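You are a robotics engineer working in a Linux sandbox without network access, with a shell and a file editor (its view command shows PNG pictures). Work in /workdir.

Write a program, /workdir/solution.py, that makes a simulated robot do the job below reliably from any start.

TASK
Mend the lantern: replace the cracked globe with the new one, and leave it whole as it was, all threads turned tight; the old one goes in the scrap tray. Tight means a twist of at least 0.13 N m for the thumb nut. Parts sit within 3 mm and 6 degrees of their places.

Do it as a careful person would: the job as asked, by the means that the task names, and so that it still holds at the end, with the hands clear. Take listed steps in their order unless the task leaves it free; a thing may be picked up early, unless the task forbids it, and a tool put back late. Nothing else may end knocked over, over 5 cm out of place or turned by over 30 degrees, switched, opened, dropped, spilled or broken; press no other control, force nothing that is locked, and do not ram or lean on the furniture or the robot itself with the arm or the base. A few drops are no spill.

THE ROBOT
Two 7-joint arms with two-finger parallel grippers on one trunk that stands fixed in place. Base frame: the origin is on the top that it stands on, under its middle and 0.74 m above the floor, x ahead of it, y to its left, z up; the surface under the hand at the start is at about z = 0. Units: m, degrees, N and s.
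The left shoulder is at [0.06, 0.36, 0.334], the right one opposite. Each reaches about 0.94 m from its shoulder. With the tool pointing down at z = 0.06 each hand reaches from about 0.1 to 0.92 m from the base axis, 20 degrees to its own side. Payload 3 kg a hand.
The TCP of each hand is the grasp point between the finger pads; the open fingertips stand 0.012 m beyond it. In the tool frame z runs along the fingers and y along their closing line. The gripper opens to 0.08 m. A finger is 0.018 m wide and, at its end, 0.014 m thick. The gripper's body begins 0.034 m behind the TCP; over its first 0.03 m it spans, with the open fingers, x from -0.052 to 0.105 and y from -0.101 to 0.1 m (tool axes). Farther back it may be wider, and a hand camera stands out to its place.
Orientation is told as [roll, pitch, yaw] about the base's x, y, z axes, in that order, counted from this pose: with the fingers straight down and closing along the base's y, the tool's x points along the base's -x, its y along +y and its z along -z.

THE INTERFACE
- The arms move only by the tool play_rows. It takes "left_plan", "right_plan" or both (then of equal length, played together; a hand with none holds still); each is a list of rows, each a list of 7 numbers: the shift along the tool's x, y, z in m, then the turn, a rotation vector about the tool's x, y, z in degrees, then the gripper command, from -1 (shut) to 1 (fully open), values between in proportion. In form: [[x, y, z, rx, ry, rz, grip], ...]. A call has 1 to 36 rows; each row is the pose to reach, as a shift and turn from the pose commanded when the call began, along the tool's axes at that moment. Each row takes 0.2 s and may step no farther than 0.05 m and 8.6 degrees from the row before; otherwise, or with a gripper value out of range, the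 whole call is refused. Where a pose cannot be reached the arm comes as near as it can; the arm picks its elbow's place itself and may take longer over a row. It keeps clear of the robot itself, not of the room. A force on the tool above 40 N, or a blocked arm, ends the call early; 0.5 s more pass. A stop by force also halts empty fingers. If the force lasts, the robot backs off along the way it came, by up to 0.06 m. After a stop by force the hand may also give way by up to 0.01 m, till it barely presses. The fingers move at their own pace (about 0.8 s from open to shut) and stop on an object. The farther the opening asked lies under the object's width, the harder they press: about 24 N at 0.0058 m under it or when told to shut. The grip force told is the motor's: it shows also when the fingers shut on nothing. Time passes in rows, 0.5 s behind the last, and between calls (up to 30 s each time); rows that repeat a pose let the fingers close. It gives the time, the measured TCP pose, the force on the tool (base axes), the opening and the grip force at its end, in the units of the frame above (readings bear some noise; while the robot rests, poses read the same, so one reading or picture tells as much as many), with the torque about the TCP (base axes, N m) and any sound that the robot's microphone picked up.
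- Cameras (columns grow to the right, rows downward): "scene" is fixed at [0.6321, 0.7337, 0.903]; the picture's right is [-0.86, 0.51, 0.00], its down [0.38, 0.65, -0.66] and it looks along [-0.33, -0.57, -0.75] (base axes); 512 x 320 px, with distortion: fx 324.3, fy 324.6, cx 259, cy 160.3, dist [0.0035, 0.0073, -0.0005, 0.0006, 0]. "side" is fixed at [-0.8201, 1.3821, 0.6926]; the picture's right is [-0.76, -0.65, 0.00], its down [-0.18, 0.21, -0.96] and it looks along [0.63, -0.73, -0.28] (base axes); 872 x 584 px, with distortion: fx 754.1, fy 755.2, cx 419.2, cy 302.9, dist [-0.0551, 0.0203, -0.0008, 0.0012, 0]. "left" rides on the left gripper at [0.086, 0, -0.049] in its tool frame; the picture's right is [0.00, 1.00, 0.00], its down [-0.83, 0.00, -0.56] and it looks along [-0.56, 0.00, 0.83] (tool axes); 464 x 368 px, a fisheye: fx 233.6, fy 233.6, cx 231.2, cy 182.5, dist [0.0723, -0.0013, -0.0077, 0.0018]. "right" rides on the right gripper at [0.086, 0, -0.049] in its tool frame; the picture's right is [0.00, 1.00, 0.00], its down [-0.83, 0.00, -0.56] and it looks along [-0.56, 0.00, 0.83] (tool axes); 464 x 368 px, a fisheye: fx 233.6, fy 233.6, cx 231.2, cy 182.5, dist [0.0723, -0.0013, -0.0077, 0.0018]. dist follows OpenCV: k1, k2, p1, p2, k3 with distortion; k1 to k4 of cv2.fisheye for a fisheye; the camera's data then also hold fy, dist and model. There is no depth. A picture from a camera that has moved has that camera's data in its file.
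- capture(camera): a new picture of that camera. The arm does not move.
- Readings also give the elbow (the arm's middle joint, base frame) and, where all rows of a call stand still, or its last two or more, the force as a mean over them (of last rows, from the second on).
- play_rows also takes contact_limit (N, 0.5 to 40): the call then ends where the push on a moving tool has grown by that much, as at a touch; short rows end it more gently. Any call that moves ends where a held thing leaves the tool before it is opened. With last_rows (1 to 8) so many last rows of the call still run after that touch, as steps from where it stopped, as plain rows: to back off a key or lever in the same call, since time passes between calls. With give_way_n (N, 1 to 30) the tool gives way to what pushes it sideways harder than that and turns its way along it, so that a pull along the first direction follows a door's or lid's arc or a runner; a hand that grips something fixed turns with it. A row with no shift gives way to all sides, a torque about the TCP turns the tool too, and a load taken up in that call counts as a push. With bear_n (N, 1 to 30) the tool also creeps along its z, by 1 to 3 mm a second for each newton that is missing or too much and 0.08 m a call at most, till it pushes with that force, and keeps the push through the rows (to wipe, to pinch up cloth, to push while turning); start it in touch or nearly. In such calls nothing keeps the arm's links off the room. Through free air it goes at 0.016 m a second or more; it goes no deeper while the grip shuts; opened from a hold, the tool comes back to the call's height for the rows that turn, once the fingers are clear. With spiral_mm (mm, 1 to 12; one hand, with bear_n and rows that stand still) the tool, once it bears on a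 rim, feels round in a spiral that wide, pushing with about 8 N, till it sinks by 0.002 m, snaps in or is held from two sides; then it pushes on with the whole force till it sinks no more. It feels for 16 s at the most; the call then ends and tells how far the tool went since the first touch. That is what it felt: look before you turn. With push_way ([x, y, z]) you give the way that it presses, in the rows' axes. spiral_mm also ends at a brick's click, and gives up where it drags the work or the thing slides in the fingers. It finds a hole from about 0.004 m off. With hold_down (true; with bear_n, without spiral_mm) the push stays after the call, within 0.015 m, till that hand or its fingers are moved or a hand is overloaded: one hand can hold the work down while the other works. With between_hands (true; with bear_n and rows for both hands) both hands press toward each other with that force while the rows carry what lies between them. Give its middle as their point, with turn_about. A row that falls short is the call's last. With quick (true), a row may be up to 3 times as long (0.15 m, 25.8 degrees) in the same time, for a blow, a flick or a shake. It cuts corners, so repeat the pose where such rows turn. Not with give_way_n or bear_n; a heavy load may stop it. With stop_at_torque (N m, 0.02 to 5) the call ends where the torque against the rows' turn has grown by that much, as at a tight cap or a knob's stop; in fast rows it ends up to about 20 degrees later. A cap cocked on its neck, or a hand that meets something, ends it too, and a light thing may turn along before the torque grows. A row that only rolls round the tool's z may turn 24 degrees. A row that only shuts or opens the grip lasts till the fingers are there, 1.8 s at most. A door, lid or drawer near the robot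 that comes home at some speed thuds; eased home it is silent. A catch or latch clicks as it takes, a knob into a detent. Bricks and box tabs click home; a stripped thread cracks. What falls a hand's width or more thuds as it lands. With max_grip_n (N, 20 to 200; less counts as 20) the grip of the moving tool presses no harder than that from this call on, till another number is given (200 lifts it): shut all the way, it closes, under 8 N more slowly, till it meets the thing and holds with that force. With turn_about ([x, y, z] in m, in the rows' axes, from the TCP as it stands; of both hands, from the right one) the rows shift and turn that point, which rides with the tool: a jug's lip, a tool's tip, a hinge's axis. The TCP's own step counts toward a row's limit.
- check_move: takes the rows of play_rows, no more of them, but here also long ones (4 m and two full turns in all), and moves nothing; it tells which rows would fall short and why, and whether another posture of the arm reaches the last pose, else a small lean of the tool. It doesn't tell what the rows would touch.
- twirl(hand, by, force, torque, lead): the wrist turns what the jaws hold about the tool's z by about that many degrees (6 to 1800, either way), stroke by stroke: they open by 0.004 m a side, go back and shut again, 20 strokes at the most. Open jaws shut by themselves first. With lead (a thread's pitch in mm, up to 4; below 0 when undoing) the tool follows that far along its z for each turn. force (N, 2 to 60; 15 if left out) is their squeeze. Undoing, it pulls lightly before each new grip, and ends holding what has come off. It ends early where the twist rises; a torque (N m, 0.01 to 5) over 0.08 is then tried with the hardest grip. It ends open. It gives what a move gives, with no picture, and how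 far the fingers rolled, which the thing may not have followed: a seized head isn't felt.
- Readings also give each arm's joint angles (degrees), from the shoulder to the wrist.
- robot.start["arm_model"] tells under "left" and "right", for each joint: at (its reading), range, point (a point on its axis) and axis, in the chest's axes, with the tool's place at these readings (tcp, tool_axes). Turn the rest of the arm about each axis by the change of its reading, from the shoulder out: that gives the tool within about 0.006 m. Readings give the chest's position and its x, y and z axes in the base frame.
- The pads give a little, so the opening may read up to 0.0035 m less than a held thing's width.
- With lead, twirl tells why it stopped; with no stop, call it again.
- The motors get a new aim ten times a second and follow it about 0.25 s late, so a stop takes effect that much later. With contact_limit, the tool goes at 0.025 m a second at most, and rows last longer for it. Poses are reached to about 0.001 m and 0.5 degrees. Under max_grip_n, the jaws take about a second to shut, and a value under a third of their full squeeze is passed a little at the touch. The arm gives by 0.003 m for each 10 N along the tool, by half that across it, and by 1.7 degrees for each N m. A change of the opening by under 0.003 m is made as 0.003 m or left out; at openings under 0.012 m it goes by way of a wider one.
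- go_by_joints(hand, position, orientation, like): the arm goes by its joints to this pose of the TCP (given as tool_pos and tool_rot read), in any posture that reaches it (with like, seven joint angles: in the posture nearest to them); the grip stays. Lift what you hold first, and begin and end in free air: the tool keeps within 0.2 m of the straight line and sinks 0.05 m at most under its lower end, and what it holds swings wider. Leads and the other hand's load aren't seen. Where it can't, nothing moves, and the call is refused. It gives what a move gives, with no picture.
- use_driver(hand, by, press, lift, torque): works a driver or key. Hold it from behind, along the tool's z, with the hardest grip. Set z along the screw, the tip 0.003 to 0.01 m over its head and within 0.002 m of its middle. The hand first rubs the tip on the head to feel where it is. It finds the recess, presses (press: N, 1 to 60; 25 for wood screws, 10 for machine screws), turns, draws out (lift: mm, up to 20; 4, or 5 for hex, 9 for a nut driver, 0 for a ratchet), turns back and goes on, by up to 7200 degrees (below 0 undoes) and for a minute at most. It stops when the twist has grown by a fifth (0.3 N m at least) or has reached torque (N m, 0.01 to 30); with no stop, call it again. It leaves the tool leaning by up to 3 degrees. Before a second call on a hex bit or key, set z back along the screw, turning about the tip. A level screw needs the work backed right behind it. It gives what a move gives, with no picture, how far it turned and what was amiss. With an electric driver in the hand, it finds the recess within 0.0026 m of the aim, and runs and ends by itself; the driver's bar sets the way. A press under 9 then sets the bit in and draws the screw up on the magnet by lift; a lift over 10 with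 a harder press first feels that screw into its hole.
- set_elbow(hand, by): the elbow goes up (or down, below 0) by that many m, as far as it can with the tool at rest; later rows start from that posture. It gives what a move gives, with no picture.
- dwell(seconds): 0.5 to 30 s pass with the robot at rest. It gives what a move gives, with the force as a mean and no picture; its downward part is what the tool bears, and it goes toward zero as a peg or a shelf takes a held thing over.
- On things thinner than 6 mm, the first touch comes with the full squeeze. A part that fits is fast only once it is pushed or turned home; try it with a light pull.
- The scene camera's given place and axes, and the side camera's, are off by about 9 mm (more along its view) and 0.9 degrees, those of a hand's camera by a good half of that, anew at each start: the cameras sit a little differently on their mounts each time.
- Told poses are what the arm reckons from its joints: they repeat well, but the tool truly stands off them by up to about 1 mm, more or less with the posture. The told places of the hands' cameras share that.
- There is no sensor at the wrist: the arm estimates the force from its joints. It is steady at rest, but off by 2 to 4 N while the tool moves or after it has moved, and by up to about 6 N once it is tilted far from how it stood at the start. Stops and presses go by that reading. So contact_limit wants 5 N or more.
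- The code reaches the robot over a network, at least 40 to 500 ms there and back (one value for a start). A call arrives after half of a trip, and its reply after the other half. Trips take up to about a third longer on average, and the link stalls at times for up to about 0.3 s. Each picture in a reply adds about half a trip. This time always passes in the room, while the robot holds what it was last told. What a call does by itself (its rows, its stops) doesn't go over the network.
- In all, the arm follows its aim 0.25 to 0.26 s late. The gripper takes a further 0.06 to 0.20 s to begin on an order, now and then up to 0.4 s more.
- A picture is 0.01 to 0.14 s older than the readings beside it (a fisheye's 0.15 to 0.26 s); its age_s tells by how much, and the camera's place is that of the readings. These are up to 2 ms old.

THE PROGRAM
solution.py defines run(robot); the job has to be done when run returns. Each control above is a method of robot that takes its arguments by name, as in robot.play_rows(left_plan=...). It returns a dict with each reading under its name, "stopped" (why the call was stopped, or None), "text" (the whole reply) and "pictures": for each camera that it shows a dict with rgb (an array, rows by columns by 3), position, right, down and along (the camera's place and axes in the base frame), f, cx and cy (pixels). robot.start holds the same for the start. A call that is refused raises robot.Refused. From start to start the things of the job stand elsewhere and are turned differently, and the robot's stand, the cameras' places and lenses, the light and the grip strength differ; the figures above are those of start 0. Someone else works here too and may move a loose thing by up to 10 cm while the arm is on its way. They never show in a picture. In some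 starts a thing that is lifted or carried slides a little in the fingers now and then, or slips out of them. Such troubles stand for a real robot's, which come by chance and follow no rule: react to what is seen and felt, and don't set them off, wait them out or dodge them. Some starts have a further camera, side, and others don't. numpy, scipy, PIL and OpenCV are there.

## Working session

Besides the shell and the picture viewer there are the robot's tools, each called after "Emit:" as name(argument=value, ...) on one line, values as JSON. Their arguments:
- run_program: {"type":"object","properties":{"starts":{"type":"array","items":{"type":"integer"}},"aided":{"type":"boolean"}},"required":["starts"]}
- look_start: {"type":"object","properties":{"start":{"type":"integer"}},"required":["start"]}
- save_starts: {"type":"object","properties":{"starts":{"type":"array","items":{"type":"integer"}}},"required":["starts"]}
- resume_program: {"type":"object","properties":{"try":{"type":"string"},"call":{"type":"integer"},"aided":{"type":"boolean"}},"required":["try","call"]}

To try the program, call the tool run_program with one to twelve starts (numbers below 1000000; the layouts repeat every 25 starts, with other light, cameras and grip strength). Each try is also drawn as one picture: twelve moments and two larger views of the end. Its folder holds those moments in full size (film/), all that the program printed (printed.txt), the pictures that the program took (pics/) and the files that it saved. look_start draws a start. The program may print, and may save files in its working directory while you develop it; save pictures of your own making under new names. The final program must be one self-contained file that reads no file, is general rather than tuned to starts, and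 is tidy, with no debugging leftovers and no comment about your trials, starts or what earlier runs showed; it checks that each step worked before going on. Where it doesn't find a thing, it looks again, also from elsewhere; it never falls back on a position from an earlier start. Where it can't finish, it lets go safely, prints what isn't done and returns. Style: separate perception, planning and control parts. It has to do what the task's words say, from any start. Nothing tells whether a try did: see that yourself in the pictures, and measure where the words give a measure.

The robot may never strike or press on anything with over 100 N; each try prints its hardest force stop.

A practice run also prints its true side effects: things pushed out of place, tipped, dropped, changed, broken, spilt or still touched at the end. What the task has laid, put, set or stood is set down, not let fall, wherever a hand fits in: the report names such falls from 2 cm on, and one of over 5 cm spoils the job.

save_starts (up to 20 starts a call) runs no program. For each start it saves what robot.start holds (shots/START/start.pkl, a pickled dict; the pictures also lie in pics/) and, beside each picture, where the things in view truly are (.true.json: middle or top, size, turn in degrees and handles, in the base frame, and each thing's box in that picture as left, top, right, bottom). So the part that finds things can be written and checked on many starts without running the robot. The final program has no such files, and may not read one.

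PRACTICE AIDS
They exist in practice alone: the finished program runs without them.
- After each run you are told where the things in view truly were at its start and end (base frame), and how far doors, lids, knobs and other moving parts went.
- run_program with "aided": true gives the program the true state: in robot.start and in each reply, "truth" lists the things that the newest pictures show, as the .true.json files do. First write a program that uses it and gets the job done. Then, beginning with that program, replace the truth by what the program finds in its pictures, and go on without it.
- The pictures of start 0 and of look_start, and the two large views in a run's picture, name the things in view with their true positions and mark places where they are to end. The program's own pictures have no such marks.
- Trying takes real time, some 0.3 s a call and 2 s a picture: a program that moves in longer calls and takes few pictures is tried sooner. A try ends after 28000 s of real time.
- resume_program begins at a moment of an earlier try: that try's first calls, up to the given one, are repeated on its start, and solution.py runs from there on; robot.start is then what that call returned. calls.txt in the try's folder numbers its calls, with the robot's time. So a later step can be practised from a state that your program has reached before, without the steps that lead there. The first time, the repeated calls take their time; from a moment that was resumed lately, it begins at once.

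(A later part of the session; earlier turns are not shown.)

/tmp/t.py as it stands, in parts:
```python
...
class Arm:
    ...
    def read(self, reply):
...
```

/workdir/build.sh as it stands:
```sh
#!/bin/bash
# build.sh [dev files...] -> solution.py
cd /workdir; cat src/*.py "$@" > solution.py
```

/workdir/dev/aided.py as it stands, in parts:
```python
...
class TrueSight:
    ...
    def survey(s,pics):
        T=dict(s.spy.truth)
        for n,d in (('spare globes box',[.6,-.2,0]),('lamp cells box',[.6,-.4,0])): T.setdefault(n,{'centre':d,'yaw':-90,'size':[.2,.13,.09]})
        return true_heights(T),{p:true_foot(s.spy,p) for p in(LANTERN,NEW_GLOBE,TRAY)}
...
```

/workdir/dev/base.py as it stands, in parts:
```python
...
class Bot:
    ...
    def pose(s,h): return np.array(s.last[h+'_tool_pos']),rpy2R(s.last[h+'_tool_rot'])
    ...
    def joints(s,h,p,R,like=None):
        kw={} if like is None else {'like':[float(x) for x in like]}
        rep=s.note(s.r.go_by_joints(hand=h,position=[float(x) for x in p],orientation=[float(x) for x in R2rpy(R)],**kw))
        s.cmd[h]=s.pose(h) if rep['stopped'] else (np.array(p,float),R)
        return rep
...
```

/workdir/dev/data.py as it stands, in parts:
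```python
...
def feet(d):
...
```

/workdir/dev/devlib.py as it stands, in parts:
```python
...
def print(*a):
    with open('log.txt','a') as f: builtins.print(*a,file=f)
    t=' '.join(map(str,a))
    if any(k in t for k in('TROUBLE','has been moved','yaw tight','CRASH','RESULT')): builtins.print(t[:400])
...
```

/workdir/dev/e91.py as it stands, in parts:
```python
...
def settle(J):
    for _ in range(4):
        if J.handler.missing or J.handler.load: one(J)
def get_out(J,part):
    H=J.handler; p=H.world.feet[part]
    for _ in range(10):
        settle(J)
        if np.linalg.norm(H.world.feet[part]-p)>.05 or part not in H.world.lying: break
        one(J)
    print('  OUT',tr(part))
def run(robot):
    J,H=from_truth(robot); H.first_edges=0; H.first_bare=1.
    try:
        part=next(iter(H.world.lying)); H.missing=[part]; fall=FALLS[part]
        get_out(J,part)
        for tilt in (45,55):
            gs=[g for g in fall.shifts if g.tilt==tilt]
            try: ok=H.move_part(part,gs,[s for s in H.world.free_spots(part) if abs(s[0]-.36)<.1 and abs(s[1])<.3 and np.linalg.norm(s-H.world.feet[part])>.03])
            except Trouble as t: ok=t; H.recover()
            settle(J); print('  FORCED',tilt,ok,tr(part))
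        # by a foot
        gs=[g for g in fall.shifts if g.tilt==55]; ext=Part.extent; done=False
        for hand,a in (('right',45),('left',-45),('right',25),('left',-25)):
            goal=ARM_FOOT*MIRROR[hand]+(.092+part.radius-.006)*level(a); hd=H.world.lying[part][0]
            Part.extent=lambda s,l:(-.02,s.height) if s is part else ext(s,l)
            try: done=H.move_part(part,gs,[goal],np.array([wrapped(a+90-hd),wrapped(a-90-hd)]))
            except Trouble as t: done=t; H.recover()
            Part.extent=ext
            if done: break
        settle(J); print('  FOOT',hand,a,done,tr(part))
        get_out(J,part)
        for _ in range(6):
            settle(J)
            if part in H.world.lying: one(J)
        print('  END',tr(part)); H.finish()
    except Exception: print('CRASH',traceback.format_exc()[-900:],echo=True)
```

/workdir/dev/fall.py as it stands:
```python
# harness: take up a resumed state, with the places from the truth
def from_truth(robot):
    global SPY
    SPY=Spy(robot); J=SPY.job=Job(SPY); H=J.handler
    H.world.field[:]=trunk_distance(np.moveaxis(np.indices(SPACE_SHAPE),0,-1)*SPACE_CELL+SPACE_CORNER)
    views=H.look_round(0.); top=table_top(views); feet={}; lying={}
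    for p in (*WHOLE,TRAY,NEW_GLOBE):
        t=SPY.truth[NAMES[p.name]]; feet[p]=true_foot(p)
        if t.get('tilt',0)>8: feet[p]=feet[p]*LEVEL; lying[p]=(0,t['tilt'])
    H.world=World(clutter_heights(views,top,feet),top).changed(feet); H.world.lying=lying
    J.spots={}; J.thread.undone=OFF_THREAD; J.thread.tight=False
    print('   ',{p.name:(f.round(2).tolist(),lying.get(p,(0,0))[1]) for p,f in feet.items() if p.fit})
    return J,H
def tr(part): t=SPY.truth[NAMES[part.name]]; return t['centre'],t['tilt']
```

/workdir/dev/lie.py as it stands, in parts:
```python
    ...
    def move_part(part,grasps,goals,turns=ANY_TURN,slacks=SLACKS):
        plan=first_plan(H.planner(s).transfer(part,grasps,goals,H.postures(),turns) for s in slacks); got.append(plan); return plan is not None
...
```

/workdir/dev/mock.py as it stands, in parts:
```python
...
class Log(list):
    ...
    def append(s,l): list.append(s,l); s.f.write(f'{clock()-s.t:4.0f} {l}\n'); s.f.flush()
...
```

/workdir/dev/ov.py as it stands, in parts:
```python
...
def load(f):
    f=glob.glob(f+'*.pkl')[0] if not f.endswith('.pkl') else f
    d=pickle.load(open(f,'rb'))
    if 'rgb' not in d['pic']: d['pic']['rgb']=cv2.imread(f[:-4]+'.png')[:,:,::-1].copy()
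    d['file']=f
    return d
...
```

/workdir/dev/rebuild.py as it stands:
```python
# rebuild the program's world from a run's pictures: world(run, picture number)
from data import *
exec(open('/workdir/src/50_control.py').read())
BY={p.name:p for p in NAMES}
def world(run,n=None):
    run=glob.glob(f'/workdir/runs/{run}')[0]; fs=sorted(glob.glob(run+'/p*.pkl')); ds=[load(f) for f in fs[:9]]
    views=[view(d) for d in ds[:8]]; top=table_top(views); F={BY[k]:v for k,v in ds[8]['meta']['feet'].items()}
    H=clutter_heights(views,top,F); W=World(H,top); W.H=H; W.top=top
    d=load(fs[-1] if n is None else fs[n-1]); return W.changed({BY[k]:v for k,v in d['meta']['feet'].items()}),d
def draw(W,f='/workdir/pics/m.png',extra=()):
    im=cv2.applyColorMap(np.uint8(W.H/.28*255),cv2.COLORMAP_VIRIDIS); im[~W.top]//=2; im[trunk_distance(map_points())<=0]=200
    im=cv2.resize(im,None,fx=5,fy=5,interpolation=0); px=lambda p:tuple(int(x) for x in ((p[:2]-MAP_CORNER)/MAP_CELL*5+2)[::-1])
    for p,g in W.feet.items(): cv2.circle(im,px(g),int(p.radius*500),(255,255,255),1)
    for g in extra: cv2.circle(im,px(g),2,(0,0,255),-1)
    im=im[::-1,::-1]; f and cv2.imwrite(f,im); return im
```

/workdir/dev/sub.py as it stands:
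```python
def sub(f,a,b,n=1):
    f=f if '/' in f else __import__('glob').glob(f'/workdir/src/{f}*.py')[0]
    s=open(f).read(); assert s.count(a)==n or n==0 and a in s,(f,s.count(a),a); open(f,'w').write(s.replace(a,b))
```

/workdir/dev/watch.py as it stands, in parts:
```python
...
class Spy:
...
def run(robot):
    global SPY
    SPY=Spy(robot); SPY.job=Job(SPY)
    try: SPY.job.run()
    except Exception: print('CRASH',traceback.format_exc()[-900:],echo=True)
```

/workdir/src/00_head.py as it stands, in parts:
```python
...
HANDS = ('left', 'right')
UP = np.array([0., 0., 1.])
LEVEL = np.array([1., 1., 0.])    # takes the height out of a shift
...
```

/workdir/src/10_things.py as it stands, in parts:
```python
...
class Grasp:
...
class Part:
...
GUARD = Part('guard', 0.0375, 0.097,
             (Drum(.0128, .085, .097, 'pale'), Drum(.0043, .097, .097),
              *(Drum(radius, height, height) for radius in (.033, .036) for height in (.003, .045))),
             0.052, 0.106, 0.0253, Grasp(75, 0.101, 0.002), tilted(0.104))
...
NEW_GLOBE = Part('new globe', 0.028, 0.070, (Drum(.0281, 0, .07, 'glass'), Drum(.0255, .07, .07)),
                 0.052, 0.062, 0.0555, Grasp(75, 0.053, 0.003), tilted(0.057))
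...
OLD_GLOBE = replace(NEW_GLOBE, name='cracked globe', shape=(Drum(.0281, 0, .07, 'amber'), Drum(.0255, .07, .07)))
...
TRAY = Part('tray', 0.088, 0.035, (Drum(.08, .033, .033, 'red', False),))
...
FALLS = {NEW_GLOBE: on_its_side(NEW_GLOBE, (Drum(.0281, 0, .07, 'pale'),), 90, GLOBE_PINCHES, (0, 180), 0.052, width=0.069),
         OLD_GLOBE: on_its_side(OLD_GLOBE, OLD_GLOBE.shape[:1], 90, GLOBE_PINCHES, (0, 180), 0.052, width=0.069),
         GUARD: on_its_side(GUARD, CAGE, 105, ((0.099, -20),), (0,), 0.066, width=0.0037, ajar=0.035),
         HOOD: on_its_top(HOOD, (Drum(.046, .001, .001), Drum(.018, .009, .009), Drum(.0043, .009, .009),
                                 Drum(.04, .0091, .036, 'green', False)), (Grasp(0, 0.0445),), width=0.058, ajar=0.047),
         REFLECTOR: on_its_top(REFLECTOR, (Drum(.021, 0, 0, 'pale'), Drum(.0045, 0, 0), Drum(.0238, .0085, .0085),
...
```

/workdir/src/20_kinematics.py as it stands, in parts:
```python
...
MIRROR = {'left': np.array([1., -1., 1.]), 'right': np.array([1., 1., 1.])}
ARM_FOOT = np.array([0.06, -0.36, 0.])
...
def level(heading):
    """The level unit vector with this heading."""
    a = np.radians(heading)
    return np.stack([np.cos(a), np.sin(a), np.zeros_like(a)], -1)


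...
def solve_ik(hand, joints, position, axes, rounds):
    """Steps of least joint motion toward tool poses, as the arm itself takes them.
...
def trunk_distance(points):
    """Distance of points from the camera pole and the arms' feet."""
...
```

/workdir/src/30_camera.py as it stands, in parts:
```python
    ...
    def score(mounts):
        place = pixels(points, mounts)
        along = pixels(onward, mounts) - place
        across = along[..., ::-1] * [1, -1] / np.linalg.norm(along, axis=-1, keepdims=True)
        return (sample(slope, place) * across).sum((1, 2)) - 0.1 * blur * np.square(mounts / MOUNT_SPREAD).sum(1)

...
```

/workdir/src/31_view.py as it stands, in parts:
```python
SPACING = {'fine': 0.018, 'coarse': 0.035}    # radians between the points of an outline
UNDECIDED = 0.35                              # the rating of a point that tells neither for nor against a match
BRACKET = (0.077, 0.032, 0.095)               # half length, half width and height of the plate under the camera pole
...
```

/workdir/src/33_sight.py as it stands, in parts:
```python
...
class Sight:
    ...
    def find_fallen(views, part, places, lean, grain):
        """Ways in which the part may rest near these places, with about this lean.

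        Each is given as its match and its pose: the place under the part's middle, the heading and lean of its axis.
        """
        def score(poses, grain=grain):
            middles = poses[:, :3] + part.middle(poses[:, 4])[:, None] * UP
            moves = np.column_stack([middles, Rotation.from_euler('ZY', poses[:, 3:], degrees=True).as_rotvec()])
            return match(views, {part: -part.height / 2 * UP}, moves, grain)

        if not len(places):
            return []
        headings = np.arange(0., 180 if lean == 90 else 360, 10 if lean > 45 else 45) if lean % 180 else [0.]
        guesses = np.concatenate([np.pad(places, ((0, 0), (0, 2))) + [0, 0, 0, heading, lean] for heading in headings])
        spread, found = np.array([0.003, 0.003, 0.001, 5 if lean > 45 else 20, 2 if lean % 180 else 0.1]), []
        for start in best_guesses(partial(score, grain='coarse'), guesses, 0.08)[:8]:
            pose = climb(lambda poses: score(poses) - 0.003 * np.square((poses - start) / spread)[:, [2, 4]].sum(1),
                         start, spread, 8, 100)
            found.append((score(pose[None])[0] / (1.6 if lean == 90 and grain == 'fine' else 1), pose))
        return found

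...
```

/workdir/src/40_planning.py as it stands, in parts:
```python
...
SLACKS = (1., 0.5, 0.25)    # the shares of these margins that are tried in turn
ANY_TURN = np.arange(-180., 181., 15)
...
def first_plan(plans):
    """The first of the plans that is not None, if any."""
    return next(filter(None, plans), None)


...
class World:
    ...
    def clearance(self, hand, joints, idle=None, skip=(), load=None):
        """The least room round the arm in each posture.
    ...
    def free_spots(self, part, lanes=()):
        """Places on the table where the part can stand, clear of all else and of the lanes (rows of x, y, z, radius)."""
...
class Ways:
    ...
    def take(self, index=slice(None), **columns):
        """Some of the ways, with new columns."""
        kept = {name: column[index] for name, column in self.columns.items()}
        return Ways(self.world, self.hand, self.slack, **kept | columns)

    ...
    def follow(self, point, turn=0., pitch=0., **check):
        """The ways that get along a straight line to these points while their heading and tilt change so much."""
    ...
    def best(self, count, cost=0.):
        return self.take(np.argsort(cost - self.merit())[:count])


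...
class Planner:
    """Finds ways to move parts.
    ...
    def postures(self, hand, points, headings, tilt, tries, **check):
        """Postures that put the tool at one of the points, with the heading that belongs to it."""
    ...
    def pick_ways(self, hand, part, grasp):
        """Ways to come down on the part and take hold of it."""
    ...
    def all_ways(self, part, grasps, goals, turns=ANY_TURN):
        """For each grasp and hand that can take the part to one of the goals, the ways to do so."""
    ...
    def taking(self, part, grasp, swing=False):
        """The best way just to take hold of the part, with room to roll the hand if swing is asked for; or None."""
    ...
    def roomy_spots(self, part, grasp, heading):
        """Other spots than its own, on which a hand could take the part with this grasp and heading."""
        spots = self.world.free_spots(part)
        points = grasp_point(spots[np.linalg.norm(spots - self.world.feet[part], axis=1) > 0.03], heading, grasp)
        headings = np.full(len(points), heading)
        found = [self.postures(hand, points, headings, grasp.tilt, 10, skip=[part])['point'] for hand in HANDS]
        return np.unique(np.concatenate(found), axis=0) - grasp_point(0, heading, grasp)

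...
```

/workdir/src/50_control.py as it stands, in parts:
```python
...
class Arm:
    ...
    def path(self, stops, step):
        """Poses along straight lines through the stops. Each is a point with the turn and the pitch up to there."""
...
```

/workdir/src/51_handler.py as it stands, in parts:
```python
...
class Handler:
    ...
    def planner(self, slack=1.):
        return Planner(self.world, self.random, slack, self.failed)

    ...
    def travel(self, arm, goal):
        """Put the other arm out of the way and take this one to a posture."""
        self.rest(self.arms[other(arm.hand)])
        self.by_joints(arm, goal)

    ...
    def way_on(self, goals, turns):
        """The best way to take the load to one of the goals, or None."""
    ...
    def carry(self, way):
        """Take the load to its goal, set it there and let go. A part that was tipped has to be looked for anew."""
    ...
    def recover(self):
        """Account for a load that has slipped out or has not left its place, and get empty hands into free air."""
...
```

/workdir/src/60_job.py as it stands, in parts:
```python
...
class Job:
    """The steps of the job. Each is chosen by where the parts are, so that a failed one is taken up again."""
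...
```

View /workdir/runs/087_start1058/film.png

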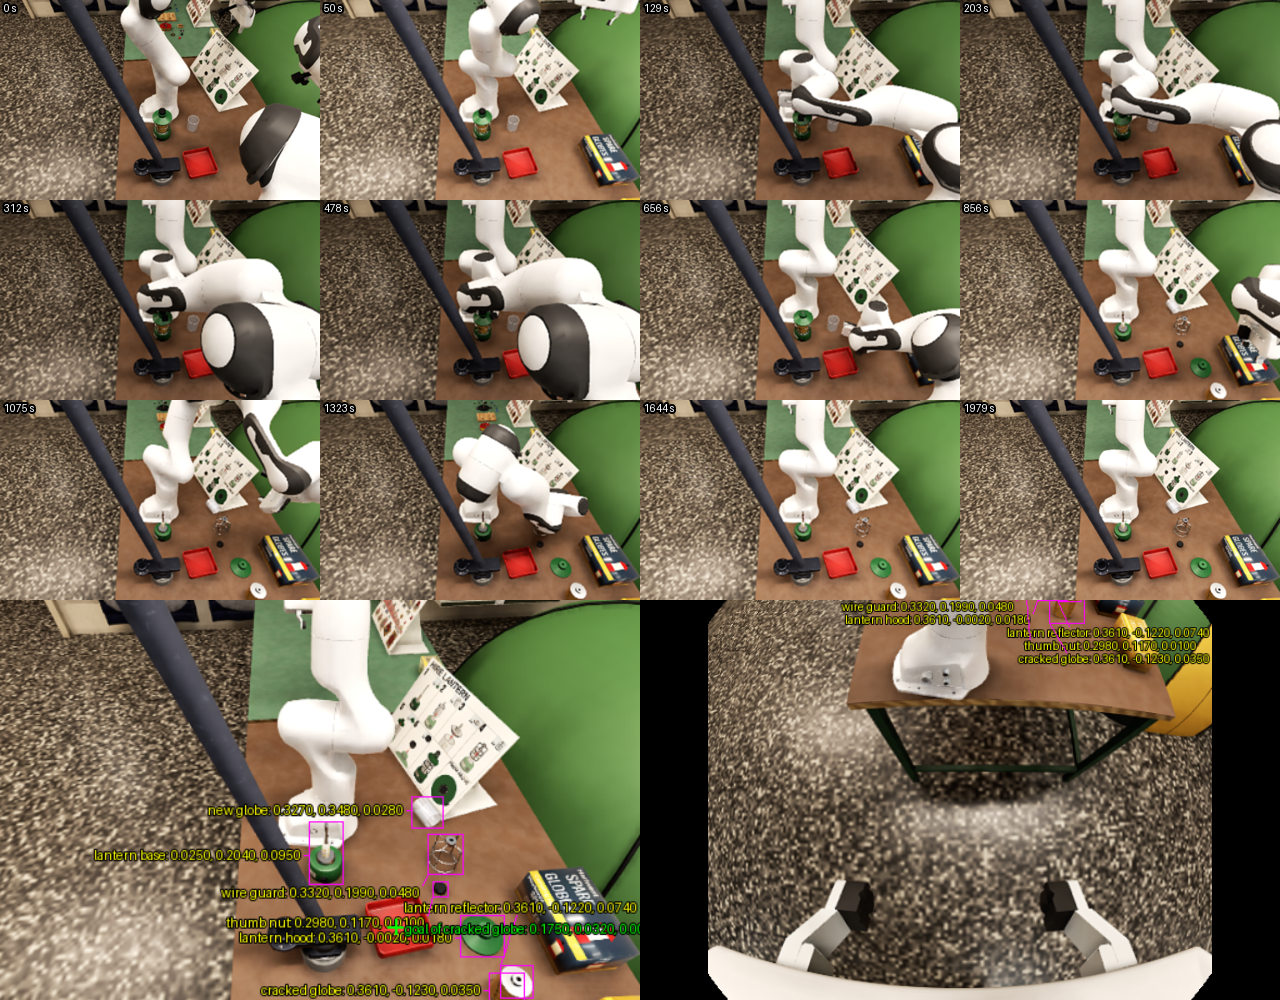

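```bash
cd /workdir/dev; cut -c1-220 br3.py; cat > /tmp/b.py <<'E'
import sys; sys.path.insert(0,'/workdir/dev')
from rebuild import *
fall=FALLS[NEW_GLOBE]; rng=np.random.default_rng(0)
for run in ('085_start1058','087_start1058'):
  W,d=world(run)
  W.feet[NEW_GLOBE]=np.array([.329,.348,0]); W.lying[NEW_GLOBE]=(109,90)
  for gone in (0,1):
    if gone: W.feet.pop(GUARD)
    s=Planner(W,rng).roomy_spots(NEW_GLOBE,fall.rights[0],109+15)
    for cut in (.012,.024,.036):
        W.cramped[NEW_GLOBE]=cut; P=Planner(W,rng,.25)
        print(run,gone,cut,[(g.tilt,g.spin,h) for g in fall.shifts for h in HANDS if len(P.pick_ways(h,NEW_GLOBE,g))],'carry',[(g.tilt,g.spin,w.hand,len(w)) for g,w in P.all_ways(NEW_GLOBE,fall.shifts,s,[15])])
E
python3 /tmp/b.py; grep "cut 0.0[123]" ../pics/lie_a.txt | awk '{print $2,$3,$6}' | sort | uniq -c
```

```text
from br import *
import pickle,os
rng=np.random.default_rng(0); true=[]; false=[]
for run in sorted(glob.glob('/workdir/runs/0[56][156]_start*')):
    fs=sorted(glob.glob(run+'/p*.pkl'))
    if len(fs)<20: continue
    def pic(f):
        d=pickle.load(open(f,'rb')); d['pic']['rgb']=cv2.imread(f[:-3]+'png')[:,:,::-1].copy(); return d
    D=[pic(f) for f in fs[:8]]; S=Sight({h:[d['pic'] for d in D if d['hand']==h] for h in HANDS})
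    for f in fs[8:]:
        if not f.endswith(('look.pkl','left.pkl')): continue
        d=pic(f); t=d['truth'].get('new globe')
        if not t or 'new globe' not in d['seen']: continue
        c=np.array(t['centre']); v=S.view(d['hand'],d['pic'])
        if abs(c[2]-.035)<.002 and t.get('tilt',0)<3 and np.linalg.norm(v.tcp[:2]-c[:2])<.06:
            st={NEW_GLOBE:c*LEVEL}; sc=lambda st:match([v],st,climb(lambda m:match([v],st,m,'fine')-.01*np.square(m[:,2]/.002),np.zeros(3),[.002,.002,.001],8,80)[None],'fine')[0]
            true.append(sc(st))
            for a in (0,90,180,270):
                p=c*LEVEL+.06*level(float(a+rng.uniform(0,90)))
                if all(np.linalg.norm(np.array(x.get('centre',x.get('top')))[:2]-p[:2])>.06 for n,x in d['truth'].items() if n!='new globe') and trunk_distance(p)>.03: false.append(sc({NEW_GLOBE:p}))
print(len(true),np.percentile(true,[0,2,10,50]).round(2),len(false),np.percentile(false,[50,90,98,100]).round(2))
085_start1058 0 0.012 [] carry []
085_start1058 0 0.024 [(0, 90, 'right')] carry []
085_start1058 0 0.036 [(45, 360, 'left'), (45, 360, 'right'), (0, 90, 'right')] carry [(45, 360, 'left', 13), (45, 360, 'right', 57)]
085_start1058 1 0.012 [] carry []
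085_start1058 1 0.024 [(0, 90, 'right')] carry []
085_start1058 1 0.036 [(45, 360, 'left'), (45, 360, 'right'), (0, 90, 'right')] carry [(45, 360, 'left', 89), (45, 360, 'right', 108)]
087_start1058 0 0.012 [] carry []
087_start1058 0 0.024 [] carry []
087_start1058 0 0.036 [(45, 360, 'left'), (45, 360, 'right')] carry [(45, 360, 'left', 5), (45, 360, 'right', 71)]
087_start1058 1 0.012 [] carry []
087_start1058 1 0.024 [] carry []
087_start1058 1 0.036 [(45, 360, 'left'), (45, 360, 'right')] carry [(45, 360, 'left', 32), (45, 360, 'right', 61)]
      1 globe boxs 0.012
      1 globe boxs 0.036
      1 globe guard 0.012
      7 globe lantern 0.012
      2 globe lantern 0.024
      1 globe lantern 0.036
      2 globe leafletl 0.012
      2 globe leafletl 0.024
      2 globe leafletl 0.036
      1 globe post 0.012
      1 globe post 0.024
      1 globe reflector 0.024
      1 globe thumb_nut 0.012
      1 globe tray 0.012
      1 guard boxs 0.012
      1 guard lantern 0.012
      1 guard tray 0.024
```

```bash
cd /workdir/dev; python3 - <<'E'
from sub import sub
sub('31',"UNDECIDED = 0.35                              #","UNDECIDED = 0.3                               #")
sub('33',"""            found.append((score(pose[None])[0] / (1.6 if lean == 90 and grain == 'fine' else 1), pose))
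""","""            if trunk_distance(pose[:3] * LEVEL) > 0:
                found.append((score(pose[None])[0] / (1.6 if lean == 90 and grain == 'fine' else 1), pose))
""")
s=open('e91.py').read()
s=s.replace("""    J,H=from_truth(robot); H.first_edges=0; H.first_bare=1.
    try:
        part=next(iter(H.world.lying)); H.missing=[part]; fall=FALLS[part]
        get_out(J,part)
""","""    global SPY
    if robot.start['time_s']>100:
        J,H=from_truth(robot); H.first_edges=0; H.first_bare=1.; part=GUARD; H.world.lying={}
    else:
        SPY=Spy(robot); J=SPY.job=Job(SPY); H=J.handler; H.survey(); J.spots={}; part=NEW_GLOBE
    try:
        fall=FALLS[part]; g=fall.rights[0]
        plan=first_plan(H.planner(s).taking(part,part.fit) for s in SLACKS)
        H.take(part,plan); H.load.grasp=replace(part.fit,put=Grasp(75-fall.lean,g.height+.002,g.short))
        H.carry(H.way_on([s for s in H.world.free_spots(part) if abs(s[0]-.36)<.1 and abs(s[1])<.3],ANY_TURN)); settle(J); print('  LAID',tr(part))
""").replace("[-900:]","[-400:]")
open('e92.py','w').write(s)
E
cd ..; ./build.sh dev/watch.py dev/fall.py dev/e92.py
```

```text
(no output)
```

Emit:
resume_program(try="085_start1058", call=565, aided=true)

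```text
start 1058: the program ran to its end; ended at 1049 s after 43 calls; force stops 0; side effects: lamp guard is still touched; picture: runs/088_start1058/film.png
truly, at the start (base frame, m): lantern base middle [0.022, 0.207, 0.095], turned -79.0 degrees; new globe middle [0.184, 0.235, 0.035], turned 46.0 degrees; wire guard middle [0.022, 0.21, 0.101], turned -79.0 degrees; lantern hood middle [0.022, 0.21, 0.158], turned -79.0 degrees; thumb nut middle [0.022, 0.21, 0.186], turned -79.0 degrees; cracked globe middle [0.022, 0.21, 0.087], turned -79.0 degrees; lamp scrap top [0.175, 0.032, 0.004], turned -174.0 degrees; leaflet middle [0.407, 0.547, 0.133], turned -78.0 degrees; spare globes box middle [0.55, 0.0, 0.045], turned -89.0 degrees
truly, at the end (base frame, m): lantern base middle [0.025, 0.204, 0.095], turned -76.0 degrees; new globe middle [0.327, 0.348, 0.028], turned 18.0 degrees; lantern reflector middle [0.361, -0.122, 0.074], turned -106.0 degrees; wire guard middle [0.295, -0.208, 0.045], turned 173.0 degrees; lantern hood middle [0.361, -0.002, 0.018], turned -75.0 degrees; thumb nut middle [0.298, 0.117, 0.01], turned -147.0 degrees; cracked globe middle [0.361, -0.123, 0.035], turned -106.0 degrees; lamp scrap top [0.175, 0.032, 0.004], turned -174.0 degrees; scrap tray middle [0.175, 0.032, 0.018], turned -174.0 degrees; lamp cells box middle [0.55, -0.24, 0.035], turned -92.0 degrees; spare globes box middle [0.55, 0.0, 0.045], turned -89.0 degrees
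43 CRASH  gaps.append(self.sink(goal, meeting))
                ~~~~~~~~~^^^^^^^^^^^^^^^
  File "solution.py", line 2149, in new
    b=before and before(s,*a,**k); r=old(s,*a,**k); after(s,r,b,*a,**k); return r
                                     ~~~^^^^^^^^^^
  File "solution.py", line 1660, in sink
    raise Trouble(f'nothing bears the {self.load.part.name}')
<run_path>.Trouble: nothing bears the guard
```

Emit:
run_program(starts=[5,16,0], aided=true)

```text
start 5: the program ran to its end; ended at 299 s after 131 calls; force stops 0; side effects: none; picture: runs/089_start5/film.png
truly, at the start (base frame, m): lantern base middle [0.286, 0.316, 0.095], turned -99.0 degrees; new globe middle [0.224, 0.132, 0.035], turned 171.0 degrees; lantern reflector middle [0.286, 0.319, 0.126], turned -99.0 degrees; wire guard middle [0.286, 0.319, 0.101], turned -99.0 degrees; lantern hood middle [0.286, 0.319, 0.158], turned -99.0 degrees; thumb nut middle [0.286, 0.319, 0.186], turned -99.0 degrees; cracked globe middle [0.286, 0.319, 0.087], turned -99.0 degrees; lamp scrap top [0.194, -0.158, 0.004], turned -65.0 degrees; leaflet middle [0.524, 0.435, 0.133], turned -77.0 degrees; spare globes box middle [0.65, 0.0, 0.045], turned -89.0 degrees
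truly, at the end (base frame, m): lantern base middle [0.286, 0.316, 0.095], turned -99.0 degrees; new globe middle [0.359, 0.03, 0.035], turned 6.0 degrees; lantern reflector middle [0.286, 0.319, 0.126], turned -99.0 degrees; wire guard middle [0.286, 0.319, 0.101], turned -99.0 degrees; lantern hood middle [0.286, 0.319, 0.158], turned -99.0 degrees; thumb nut middle [0.286, 0.319, 0.186], turned -99.0 degrees; cracked globe middle [0.286, 0.319, 0.087], turned -99.0 degrees; lamp scrap top [0.194, -0.158, 0.004], turned -65.0 degrees
55   LAID ([0.305, -0.003, 0.028], 90)
75   FORCED 45 True ([0.328, -0.027, 0.028], 90)
98   FORCED 55 True ([0.355, 0.004, 0.028], 90)
98   FOOT left -25 False ([0.355, 0.004, 0.028], 90)
126   OUT ([0.359, 0.03, 0.035], 0)
126   END ([0.359, 0.03, 0.035], 0)

start 16: the program ran to its end; ended at 72 s after 41 calls; force stops 0; side effects: lamp globe is still touched; picture: runs/089_start16/film.png
truly, at the start (base frame, m): lantern base middle [0.131, -0.125, 0.095], turned -84.0 degrees; new globe middle [0.358, -0.354, 0.035], turned 97.0 degrees; lantern reflector middle [0.131, -0.122, 0.126], turned -84.0 degrees; wire guard middle [0.131, -0.122, 0.101], turned -84.0 degrees; lantern hood middle [0.131, -0.122, 0.158], turned -84.0 degrees; thumb nut middle [0.131, -0.122, 0.186], turned -84.0 degrees; cracked globe middle [0.131, -0.122, 0.087], turned -84.0 degrees; lamp scrap top [0.143, -0.551, 0.004], turned -125.0 degrees; leaflet middle [0.504, 0.167, 0.133], turned -71.0 degrees; scrap tray middle [0.143, -0.551, 0.018], turned -125.0 degrees; lamp cells box middle [0.65, -0.64, 0.035], turned -92.0 degrees; spare globes box middle [0.65, -0.4, 0.045], turned -89.0 degrees
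truly, at the end (base frame, m): lantern base middle [0.131, -0.125, 0.095], turned -84.0 degrees; new globe middle [0.359, -0.354, 0.035], turned 97.0 degrees; lantern reflector middle [0.131, -0.122, 0.126], turned -84.0 degrees; wire guard middle [0.131, -0.122, 0.101], turned -84.0 degrees; lantern hood middle [0.131, -0.122, 0.158], turned -84.0 degrees; thumb nut middle [0.131, -0.122, 0.186], turned -84.0 degrees; cracked globe middle [0.131, -0.122, 0.087], turned -84.0 degrees; lamp scrap top [0.143, -0.551, 0.004], turned -125.0 degrees; spare globes box middle [0.65, -0.4, 0.045], turned -89.0 degrees; scrap tray middle [0.143, -0.551, 0.018], turned -125.0 degrees; lamp cells box middle [0.65, -0.64, 0.035], turned -92.0 degrees
41 CRASH (s,*a,**k); after(s,r,b,*a,**k); return r
                 ~~~~~~^^^^^^^^^^
  File "solution.py", line 2166, in <lambda>
    wrap(Handler,'carry',lambda *a:0,lambda s,way:print('     carry height',way['height'],'turn',way['turn'],'goal',way['goal'].round(3)))
                                                                            ~~~^^^^^^^^^^
TypeError: 'NoneType' object is not subscriptable

start 0: the program ran to its end; ended at 166 s after 83 calls; force stops 0; side effects: none; picture: runs/089_start0/film.png
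truly, at the start (base frame, m): lantern base middle [0.187, -0.039, 0.095], turned -124.0 degrees; new globe middle [0.224, 0.122, 0.035], turned -163.0 degrees; lantern reflector middle [0.189, -0.037, 0.126], turned -124.0 degrees; wire guard middle [0.189, -0.037, 0.101], turned -124.0 degrees; lantern hood middle [0.189, -0.037, 0.158], turned -124.0 degrees; thumb nut middle [0.189, -0.037, 0.186], turned -124.0 degrees; cracked globe middle [0.189, -0.037, 0.087], turned -124.0 degrees; lamp scrap top [0.339, -0.261, 0.004], turned -59.0 degrees; spare globes box middle [0.6, -0.15, 0.045], turned -89.0 degrees; lamp cells box middle [0.6, -0.39, 0.035], turned -92.0 degrees
truly, at the end (base frame, m): lantern base middle [0.187, -0.039, 0.095], turned -124.0 degrees; new globe middle [0.39, -0.001, 0.035], turned -29.0 degrees; lantern reflector middle [0.189, -0.037, 0.126], turned -124.0 degrees; wire guard middle [0.189, -0.037, 0.101], turned -124.0 degrees; lantern hood middle [0.189, -0.037, 0.158], turned -124.0 degrees; thumb nut middle [0.189, -0.037, 0.186], turned -124.0 degrees; cracked globe middle [0.189, -0.037, 0.087], turned -124.0 degrees; lamp scrap top [0.339, -0.261, 0.004], turned -59.0 degrees
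54   LAID ([0.271, 0.181, 0.028], 90)
54   FORCED 45 False ([0.271, 0.181, 0.028], 90)
54   FORCED 55 False ([0.271, 0.181, 0.028], 90)
54   FOOT left -25 False ([0.271, 0.181, 0.028], 90)
77   OUT ([0.39, -0.001, 0.035], 0)
77   END ([0.39, -0.001, 0.035], 0)
```

```bash
cd /workdir/dev; python3 - <<'E'
s=open('e92.py').read()
s=s.replace("g.height+.002","g.height-.002*(part is GUARD)")
s=s.replace("        H.carry(H.way_on([s for s in H.world.free_spots(part) if abs(s[0]-.36)<.1 and abs(s[1])<.3],ANY_TURN)); settle(J); print('  LAID',tr(part))",
"""        try: H.carry(H.way_on([s for s in H.world.free_spots(part) if abs(s[0]-.36)<.14 and abs(s[1])<.35],ANY_TURN))
        except Trouble as t: print(' ',t); H.recover()
        settle(J); print('  LAID',tr(part))""")
s=s.replace("            try: done=","            H.world.field+=.02\n            try: done=").replace("            Part.extent=ext\n","            Part.extent=ext; H.world.field-=.02\n")
s=s.replace("(('right',45),('left',-45),('right',25),('left',-25))","(('right',45),('left',-45),('right',60),('left',-60),('right',25),('left',-25))")
s=s.replace("part=GUARD; H.world.lying={}\n","""part=GUARD; H.world.lying={}
        H.move_part(OLD_GLOBE,[OLD_GLOBE.fit,OLD_GLOBE.loose[0]],[H.world.feet[TRAY]+.004*UP])
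""")
open('e92.py','w').write(s)
E
cd ..; ./build.sh dev/watch.py dev/fall.py dev/e92.py
```

```text
(no output)
```

Emit:
resume_program(try="085_start1058", call=565, aided=true)

```text
start 1058: the program ran to its end; ended at 1395 s after 197 calls; force stops 0; side effects: none; picture: runs/090_start1058/film.png
truly, at the start (base frame, m): lantern base middle [0.022, 0.207, 0.095], turned -79.0 degrees; new globe middle [0.184, 0.235, 0.035], turned 46.0 degrees; wire guard middle [0.022, 0.21, 0.101], turned -79.0 degrees; lantern hood middle [0.022, 0.21, 0.158], turned -79.0 degrees; thumb nut middle [0.022, 0.21, 0.186], turned -79.0 degrees; cracked globe middle [0.022, 0.21, 0.087], turned -79.0 degrees; lamp scrap top [0.175, 0.032, 0.004], turned -174.0 degrees; leaflet middle [0.407, 0.547, 0.133], turned -78.0 degrees; spare globes box middle [0.55, 0.0, 0.045], turned -89.0 degrees
truly, at the end (base frame, m): lantern base middle [0.025, 0.204, 0.095], turned -76.0 degrees; new globe middle [0.327, 0.348, 0.028], turned 18.0 degrees; lantern reflector middle [0.179, 0.035, 0.078], turned -106.0 degrees; wire guard middle [0.331, -0.208, 0.048], turned 66.0 degrees; lantern hood middle [0.361, -0.002, 0.018], turned -75.0 degrees; thumb nut middle [0.298, 0.117, 0.01], turned -147.0 degrees; cracked globe middle [0.178, 0.034, 0.039], turned -106.0 degrees; lamp scrap top [0.175, 0.032, 0.004], turned -174.0 degrees
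66   nothing bears the guard
77   LAID ([0.236, -0.276, 0.035], 105)
109   FORCED 45 nothing bears the guard ([0.297, -0.274, 0.035], 105)
139   FORCED 55 True ([0.303, -0.211, 0.035], 105)
157   the left hand did not get there: it fell short
165   the guard is not to be seen
172   FOOT right 45 the left hand did not get there: it fell short ([0.314, -0.202, 0.035], 105)
193   OUT ([0.331, -0.208, 0.048], 0)
193   END ([0.331, -0.208, 0.048], 0)
```

Emit:
run_program(starts=[5,24], aided=true)

```text
start 5: the program ran to its end; ended at 355 s after 154 calls; force stops 0; side effects: none; picture: runs/091_start5/film.png
truly, at the start (base frame, m): lantern base middle [0.286, 0.316, 0.095], turned -99.0 degrees; new globe middle [0.224, 0.132, 0.035], turned 171.0 degrees; lantern reflector middle [0.286, 0.319, 0.126], turned -99.0 degrees; wire guard middle [0.286, 0.319, 0.101], turned -99.0 degrees; lantern hood middle [0.286, 0.319, 0.158], turned -99.0 degrees; thumb nut middle [0.286, 0.319, 0.186], turned -99.0 degrees; cracked globe middle [0.286, 0.319, 0.087], turned -99.0 degrees; lamp scrap top [0.194, -0.158, 0.004], turned -65.0 degrees; leaflet middle [0.524, 0.435, 0.133], turned -77.0 degrees; spare globes box middle [0.65, 0.0, 0.045], turned -89.0 degrees
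truly, at the end (base frame, m): lantern base middle [0.286, 0.316, 0.095], turned -99.0 degrees; new globe middle [0.421, 0.0, 0.035], turned 9.0 degrees; lantern reflector middle [0.286, 0.319, 0.126], turned -99.0 degrees; wire guard middle [0.286, 0.319, 0.101], turned -99.0 degrees; lantern hood middle [0.286, 0.319, 0.158], turned -99.0 degrees; thumb nut middle [0.286, 0.319, 0.186], turned -99.0 degrees; cracked globe middle [0.286, 0.319, 0.087], turned -99.0 degrees; lamp scrap top [0.194, -0.158, 0.004], turned -65.0 degrees
57   LAID ([0.395, 0.031, 0.028], 90)
78   FORCED 45 True ([0.357, 0.032, 0.028], 90)
102   FORCED 55 True ([0.392, 0.03, 0.028], 90)
118   the left hand did not get there: it fell short
124   the new globe is not to be seen
132   FOOT left -60 the left hand did not get there: it fell short ([0.394, 0.027, 0.028], 90)
150   OUT ([0.421, 0.0, 0.035], 0)
150   END ([0.421, 0.0, 0.035], 0)

start 24: the program ran to its end; ended at 48 s after 34 calls; force stops 0; side effects: none; picture: runs/091_start24/film.png
truly, at the start (base frame, m): lantern base middle [0.257, 0.194, 0.095], turned -121.0 degrees; new globe middle [0.102, 0.216, 0.035], turned 10.0 degrees; lantern reflector middle [0.259, 0.197, 0.126], turned -121.0 degrees; wire guard middle [0.259, 0.197, 0.101], turned -121.0 degrees; lantern hood middle [0.259, 0.197, 0.158], turned -121.0 degrees; thumb nut middle [0.259, 0.197, 0.186], turned -121.0 degrees; cracked globe middle [0.259, 0.197, 0.087], turned -121.0 degrees; lamp scrap top [0.171, 0.008, 0.004], turned -92.0 degrees; leaflet middle [0.486, 0.481, 0.133], turned -84.0 degrees; spare globes box middle [0.55, 0.0, 0.045], turned -89.0 degrees; lamp cells box middle [0.55, -0.24, 0.035], turned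 -92.0 degrees
truly, at the end (base frame, m): lantern base middle [0.257, 0.194, 0.095], turned -121.0 degrees; new globe middle [0.102, 0.216, 0.035], turned 10.0 degrees; lantern reflector middle [0.259, 0.197, 0.126], turned -121.0 degrees; wire guard middle [0.259, 0.197, 0.101], turned -121.0 degrees; lantern hood middle [0.259, 0.197, 0.158], turned -121.0 degrees; thumb nut middle [0.259, 0.197, 0.186], turned -121.0 degrees; cracked globe middle [0.259, 0.197, 0.087], turned -121.0 degrees; lamp scrap top [0.171, 0.008, 0.004], turned -92.0 degrees
34 CRASH ^^^^^^^^^
  File "solution.py", line 2164, in <lambda>
    wrap(Handler,'approach',lambda *a:0,lambda s,part,plan:print('    ',plan.hand,'tilt',plan.grasp.tilt,'hd',plan.heading,'goal',plan.goal is not None and plan.goal.round(2),'merit',round(plan.merit,1)))
                                                                        ^^^^^^^^^
AttributeError: 'NoneType' object has no attribute 'hand'
```

```bash
cd /workdir; awk '$1>=77 && $1<=175' runs/090_start1058/log.txt | grep -v "\[truth\].*globe" | cut -c1-170 | grep -v " [-0]*0.0\] true"; echo; awk '$1>=102 && $1<=132' runs/091_start5/log.txt | cut -c1-170| grep -v " [-0]*0.0\] true"
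```

```text
  77   1129       [truth] p015_l_seek guard off [-4.0, -6.0, -13.5] tilt 105
  77   1129       fallen p015_l_seek guard fine 2 0.29 [0.235, -0.277, 0.001] [57.0, 103.0] true [0.236, -0.276, 0.035] 105
  77   1129   LAID ([0.236, -0.276, 0.035], 105)
  77   1129      right tilt 45 hd 236.92203479748738 goal [ 0.3  -0.27  0.  ] merit 3.8
  85   1153       [truth] p016_r_look guard off [1.0, 0.5, -13.5] tilt 105
  85   1153       fallen p016_r_look guard fine 1 0.38 [0.238, -0.278, 0.0] [59.0, 106.0] true [0.236, -0.276, 0.035] 105
  87   1157       [truth] p017_r_look guard off [-1.5, 1.9, -13.5] tilt 105
  87   1157       fallen p017_r_look guard fine 1 0.47 [0.236, -0.277, -0.001] [60.0, 109.0] true [0.236, -0.276, 0.035] 105
  90   1165       shut guard 25.4
  90   1165      carry height 0.03 turn 0.0 goal [ 0.3  -0.27  0.  ]
  98   1187      recovered; missing ['guard'] load None
  98   1187 look for the guard
 105   1201       [truth] p018_l_seek guard off [-3.0, -4.0, -13.5] tilt 105
 109   1208       [truth] p019_l_seek guard off [-3.0, -4.0, -13.5] tilt 105
 109   1208       fallen p019_l_seek guard fine 2 0.36 [0.298, -0.274, 0.001] [61.0, 105.0] true [0.297, -0.274, 0.035] 105
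 109   1208   FORCED 45 nothing bears the guard ([0.297, -0.274, 0.035], 105)
 109   1208      right tilt 55 hd 150.60496307026722 goal [ 0.3  -0.21  0.  ] merit 3.7
 116   1229       [truth] p020_r_look guard off [-1.5, 0.3, -13.5] tilt 105
 116   1229       fallen p020_r_look guard fine 1 0.31 [0.295, -0.278, 0.0] [60.0, 107.0] true [0.297, -0.274, 0.035] 105
 118   1233       [truth] p021_r_look guard off [1.9, 4.3, -13.5] tilt 105
 118   1233       fallen p021_r_look guard fine 1 0.34 [0.297, -0.275, -0.001] [59.0, 105.0] true [0.297, -0.274, 0.035] 105
 124   1243       shut guard 4.0
 124   1243      carry height 0.03 turn 60.0 goal [ 0.3  -0.21  0.  ]
 127   1248       [stop] play_rows stopped in row 9 (right hand): the force on the tool changed by as much as was asked; the commanded pose now l
 127   1250       sink gap 0.0 off [0.4, 0.2, 0.0] force [0.4 0.1 1.1]
 131   1257 look for the guard
 135   1262       [truth] p022_r_seek guard off [3.0, -1.0, -13.5] tilt 105
 139   1268       [truth] p023_r_seek guard off [3.0, -1.0, -13.5] tilt 105
 139   1268       fallen p023_r_seek guard fine 2 0.31 [0.308, -0.214, 0.001] [110.0, 105.0] true [0.303, -0.211, 0.035] 105
 139   1268   FORCED 55 True ([0.303, -0.211, 0.035], 105)
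 139   1268      left tilt 55 hd 200.29828007277814 goal [ 0.15 -0.27  0.  ] merit -0.2
 147   1288       [truth] p024_l_look guard off [-4.9, 3.1, -13.5] tilt 105
 147   1288       fallen p024_l_look guard fine 1 0.37 [0.306, -0.213, 0.0] [111.0, 102.0] true [0.303, -0.211, 0.035] 105
 149   1291       [truth] p025_l_look guard off [-2.7, 2.3, -13.5] tilt 105
 149   1291       fallen p025_l_look guard fine 1 0.42 [0.305, -0.21, -0.0] [111.0, 106.0] true [0.303, -0.211, 0.035] 105
 155   1302       shut guard 4.0
 155   1302      carry height 0.03 turn 24.70171992722186 goal [ 0.147 -0.273  0.   ]
 156   1304      recovered; missing [] load guard
 156   1304 put down the guard
 156   1304      carry height 0.03 turn 0.0 goal [ 0.305 -0.21   0.   ]
 157   1306   the left hand did not get there: it fell short
 157   1306      recovered; missing [] load guard
 157   1306 put down the guard
 157   1306      carry height 0.03 turn 0.0 goal [ 0.305 -0.21   0.   ]
 160   1311       [stop] play_rows stopped in row 5 (left hand): the force on the tool changed by as much as was asked; the commanded pose now li
 160   1313       sink gap 4.0 off [-0.1, -0.7, 4.0] force [2.9 3.2 3. ]
 161   1313       [stop] play_rows stopped in row 5 (left hand): the force on the tool changed by as much as was asked; the commanded pose now li
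 161   1315       sink gap 4.0 off [-0.2, -0.8, 4.0] force [2.4 3.  3.2]
 165   1319       [truth] p026_l_left guard off [9.0, 8.1, -13.5] tilt 105
 165   1319       find p026_l_left guard 1 NONE
 165   1319   the guard is not to be seen
 166   1326      recovered; missing ['guard'] load None
 166   1326 look for the guard
 168   1328       [truth] p027_l_seek guard off [9.0, 8.1, -13.5] tilt 105
 172   1334       [truth] p028_l_seek guard off [9.0, 8.1, -13.5] tilt 105
 172   1334       fallen p028_l_seek guard fine 2 0.43 [0.316, -0.203, 0.002] [127.0, 106.0] true [0.314, -0.202, 0.035] 105
 172   1334   FOOT right 45 the left hand did not get there: it fell short ([0.314, -0.202, 0.035], 105)
 172   1334 stand the guard up
 172   1334      left tilt -20 hd 127.22607689186883 goal [ 0.33 -0.21  0.  ] merit 2.7

 102    210       [truth] p020_r_seek new globe off [2.0, -0.0, -7.0] tilt 90
 102    210       fallen p020_r_seek new globe fine 2 0.64 [0.391, 0.031, -0.0] [89.0, 90.0] true [0.392, 0.03, 0.028] 90
 102    210   FORCED 55 True ([0.392, 0.03, 0.028], 90)
 102    210      left tilt 55 hd 179.38080718581568 goal [0.12 0.26 0.  ] merit -4.0
 111    240       [truth] p021_l_look new globe off [0.8, -0.7, -7.0] tilt 90
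 111    240       fallen p021_l_look new globe fine 1 0.67 [0.392, 0.029, -0.001] [90.0, 90.0] true [0.392, 0.03, 0.028] 90
 113    243       [truth] p022_l_look new globe off [-0.1, 1.1, -7.0] tilt 90
 113    243       fallen p022_l_look new globe fine 1 0.71 [0.392, 0.029, -0.001] [90.0, 90.0] true [0.392, 0.03, 0.028] 90
 116    250       shut new globe 70.0
 116    250      carry height 0.03 turn -59.380807185815684 goal [0.117 0.261 0.   ]
 117    253      recovered; missing [] load new globe
 117    253 put down the new globe
 117    253      carry height 0.03 turn 0.0 goal [0.392 0.029 0.   ]
 118    256   the left hand did not get there: it fell short
 118    256      recovered; missing [] load new globe
 118    256 put down the new globe
 118    256      carry height 0.03 turn 0.0 goal [0.392 0.029 0.   ]
 121    261       [stop] play_rows stopped in row 8 (left hand): the force on the tool changed by as much as was asked; the commanded pose now li
 121    264       sink gap 0.3 off [0.6, 0.3, 0.3] force [ 1.2  2.4 -0.1]
 124    266       [truth] p023_l_left new globe off [2.4, -2.2, -7.0] tilt 90
 124    266       find p023_l_left new globe 1 NONE
 124    266   the new globe is not to be seen
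 125    273      recovered; missing ['new globe'] load None
 125    273 look for the new globe
 128    277       [truth] p024_l_seek new globe off [2.4, -2.2, -7.0] tilt 90
 132    283       [truth] p025_l_seek new globe off [2.4, -2.2, -7.0] tilt 90
 132    283       fallen p025_l_seek new globe fine 2 0.62 [0.393, 0.026, -0.001] [32.0, 90.0] true [0.394, 0.027, 0.028] 90
 132    283   FOOT left -60 the left hand did not get there: it fell short ([0.394, 0.027, 0.028], 90)
 132    283 stand the new globe up
 132    283      left tilt -23 hd 31.658391539898812 goal [0.42 0.   0.  ] merit 5.8
```

```bash
cd /workdir/dev; cat > e93.py <<'E'
# how near does the robot let a tilted hand come to an arm's foot? (check_move only)
def run(robot):
    global SPY
    SPY=Spy(robot); J=SPY.job=Job(SPY); H=J.handler; H.survey()
    for hand,foot,a,tilt,z in (('left','right',45,55,.052),('left','right',70,55,.052),('left','right',20,55,.052),('right','right',60,55,.052),('left','right',45,45,.03),('left','right',45,35,.052)):
        arm=H.arms[hand]; F=ARM_FOOT*MIRROR[foot]; hd=a+180.
        w=H.planner(.5).postures(hand,[F+.16*level(a)+z*UP],[hd],tilt,300,skip=list(H.world.feet))
        w=w.follow(w['point']*LEVEL+.26*UP,skip=list(H.world.feet)).best(1)
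        if not len(w): print('  none',hand,a,tilt); continue
        H.travel(arm,w['joints'][0]); o,ax=arm.aim
        rs=np.arange(.16,.085,-.005); rows=[[*(ax.T@(F+r*level(a)+z*UP-o)),0,0,0,1] for r in rs]
        rep=robot.check_move(**{hand+'_plan':np.round(rows,5).tolist()})
        j=arm.joints[None]; cl=[]
        for zz in np.linspace(.26,z,8): j=solve_ik(hand,j,(F+.16*level(a)+zz*UP)[None],ax[None],6)[0]
        for r in rs[::2]: j=solve_ik(hand,j,(F+r*level(a)+z*UP)[None],ax[None],6)[0]; cl.append((int(r*1000+.5),int(H.world.clearance(hand,j,skip=list(H.world.feet))[0]*1000)))
        print(' ',hand,foot,a,tilt,cl,rep['text'][:330],echo=True)
E
cd ..; ./build.sh dev/watch.py dev/e93.py
```

```text
(no output)
```

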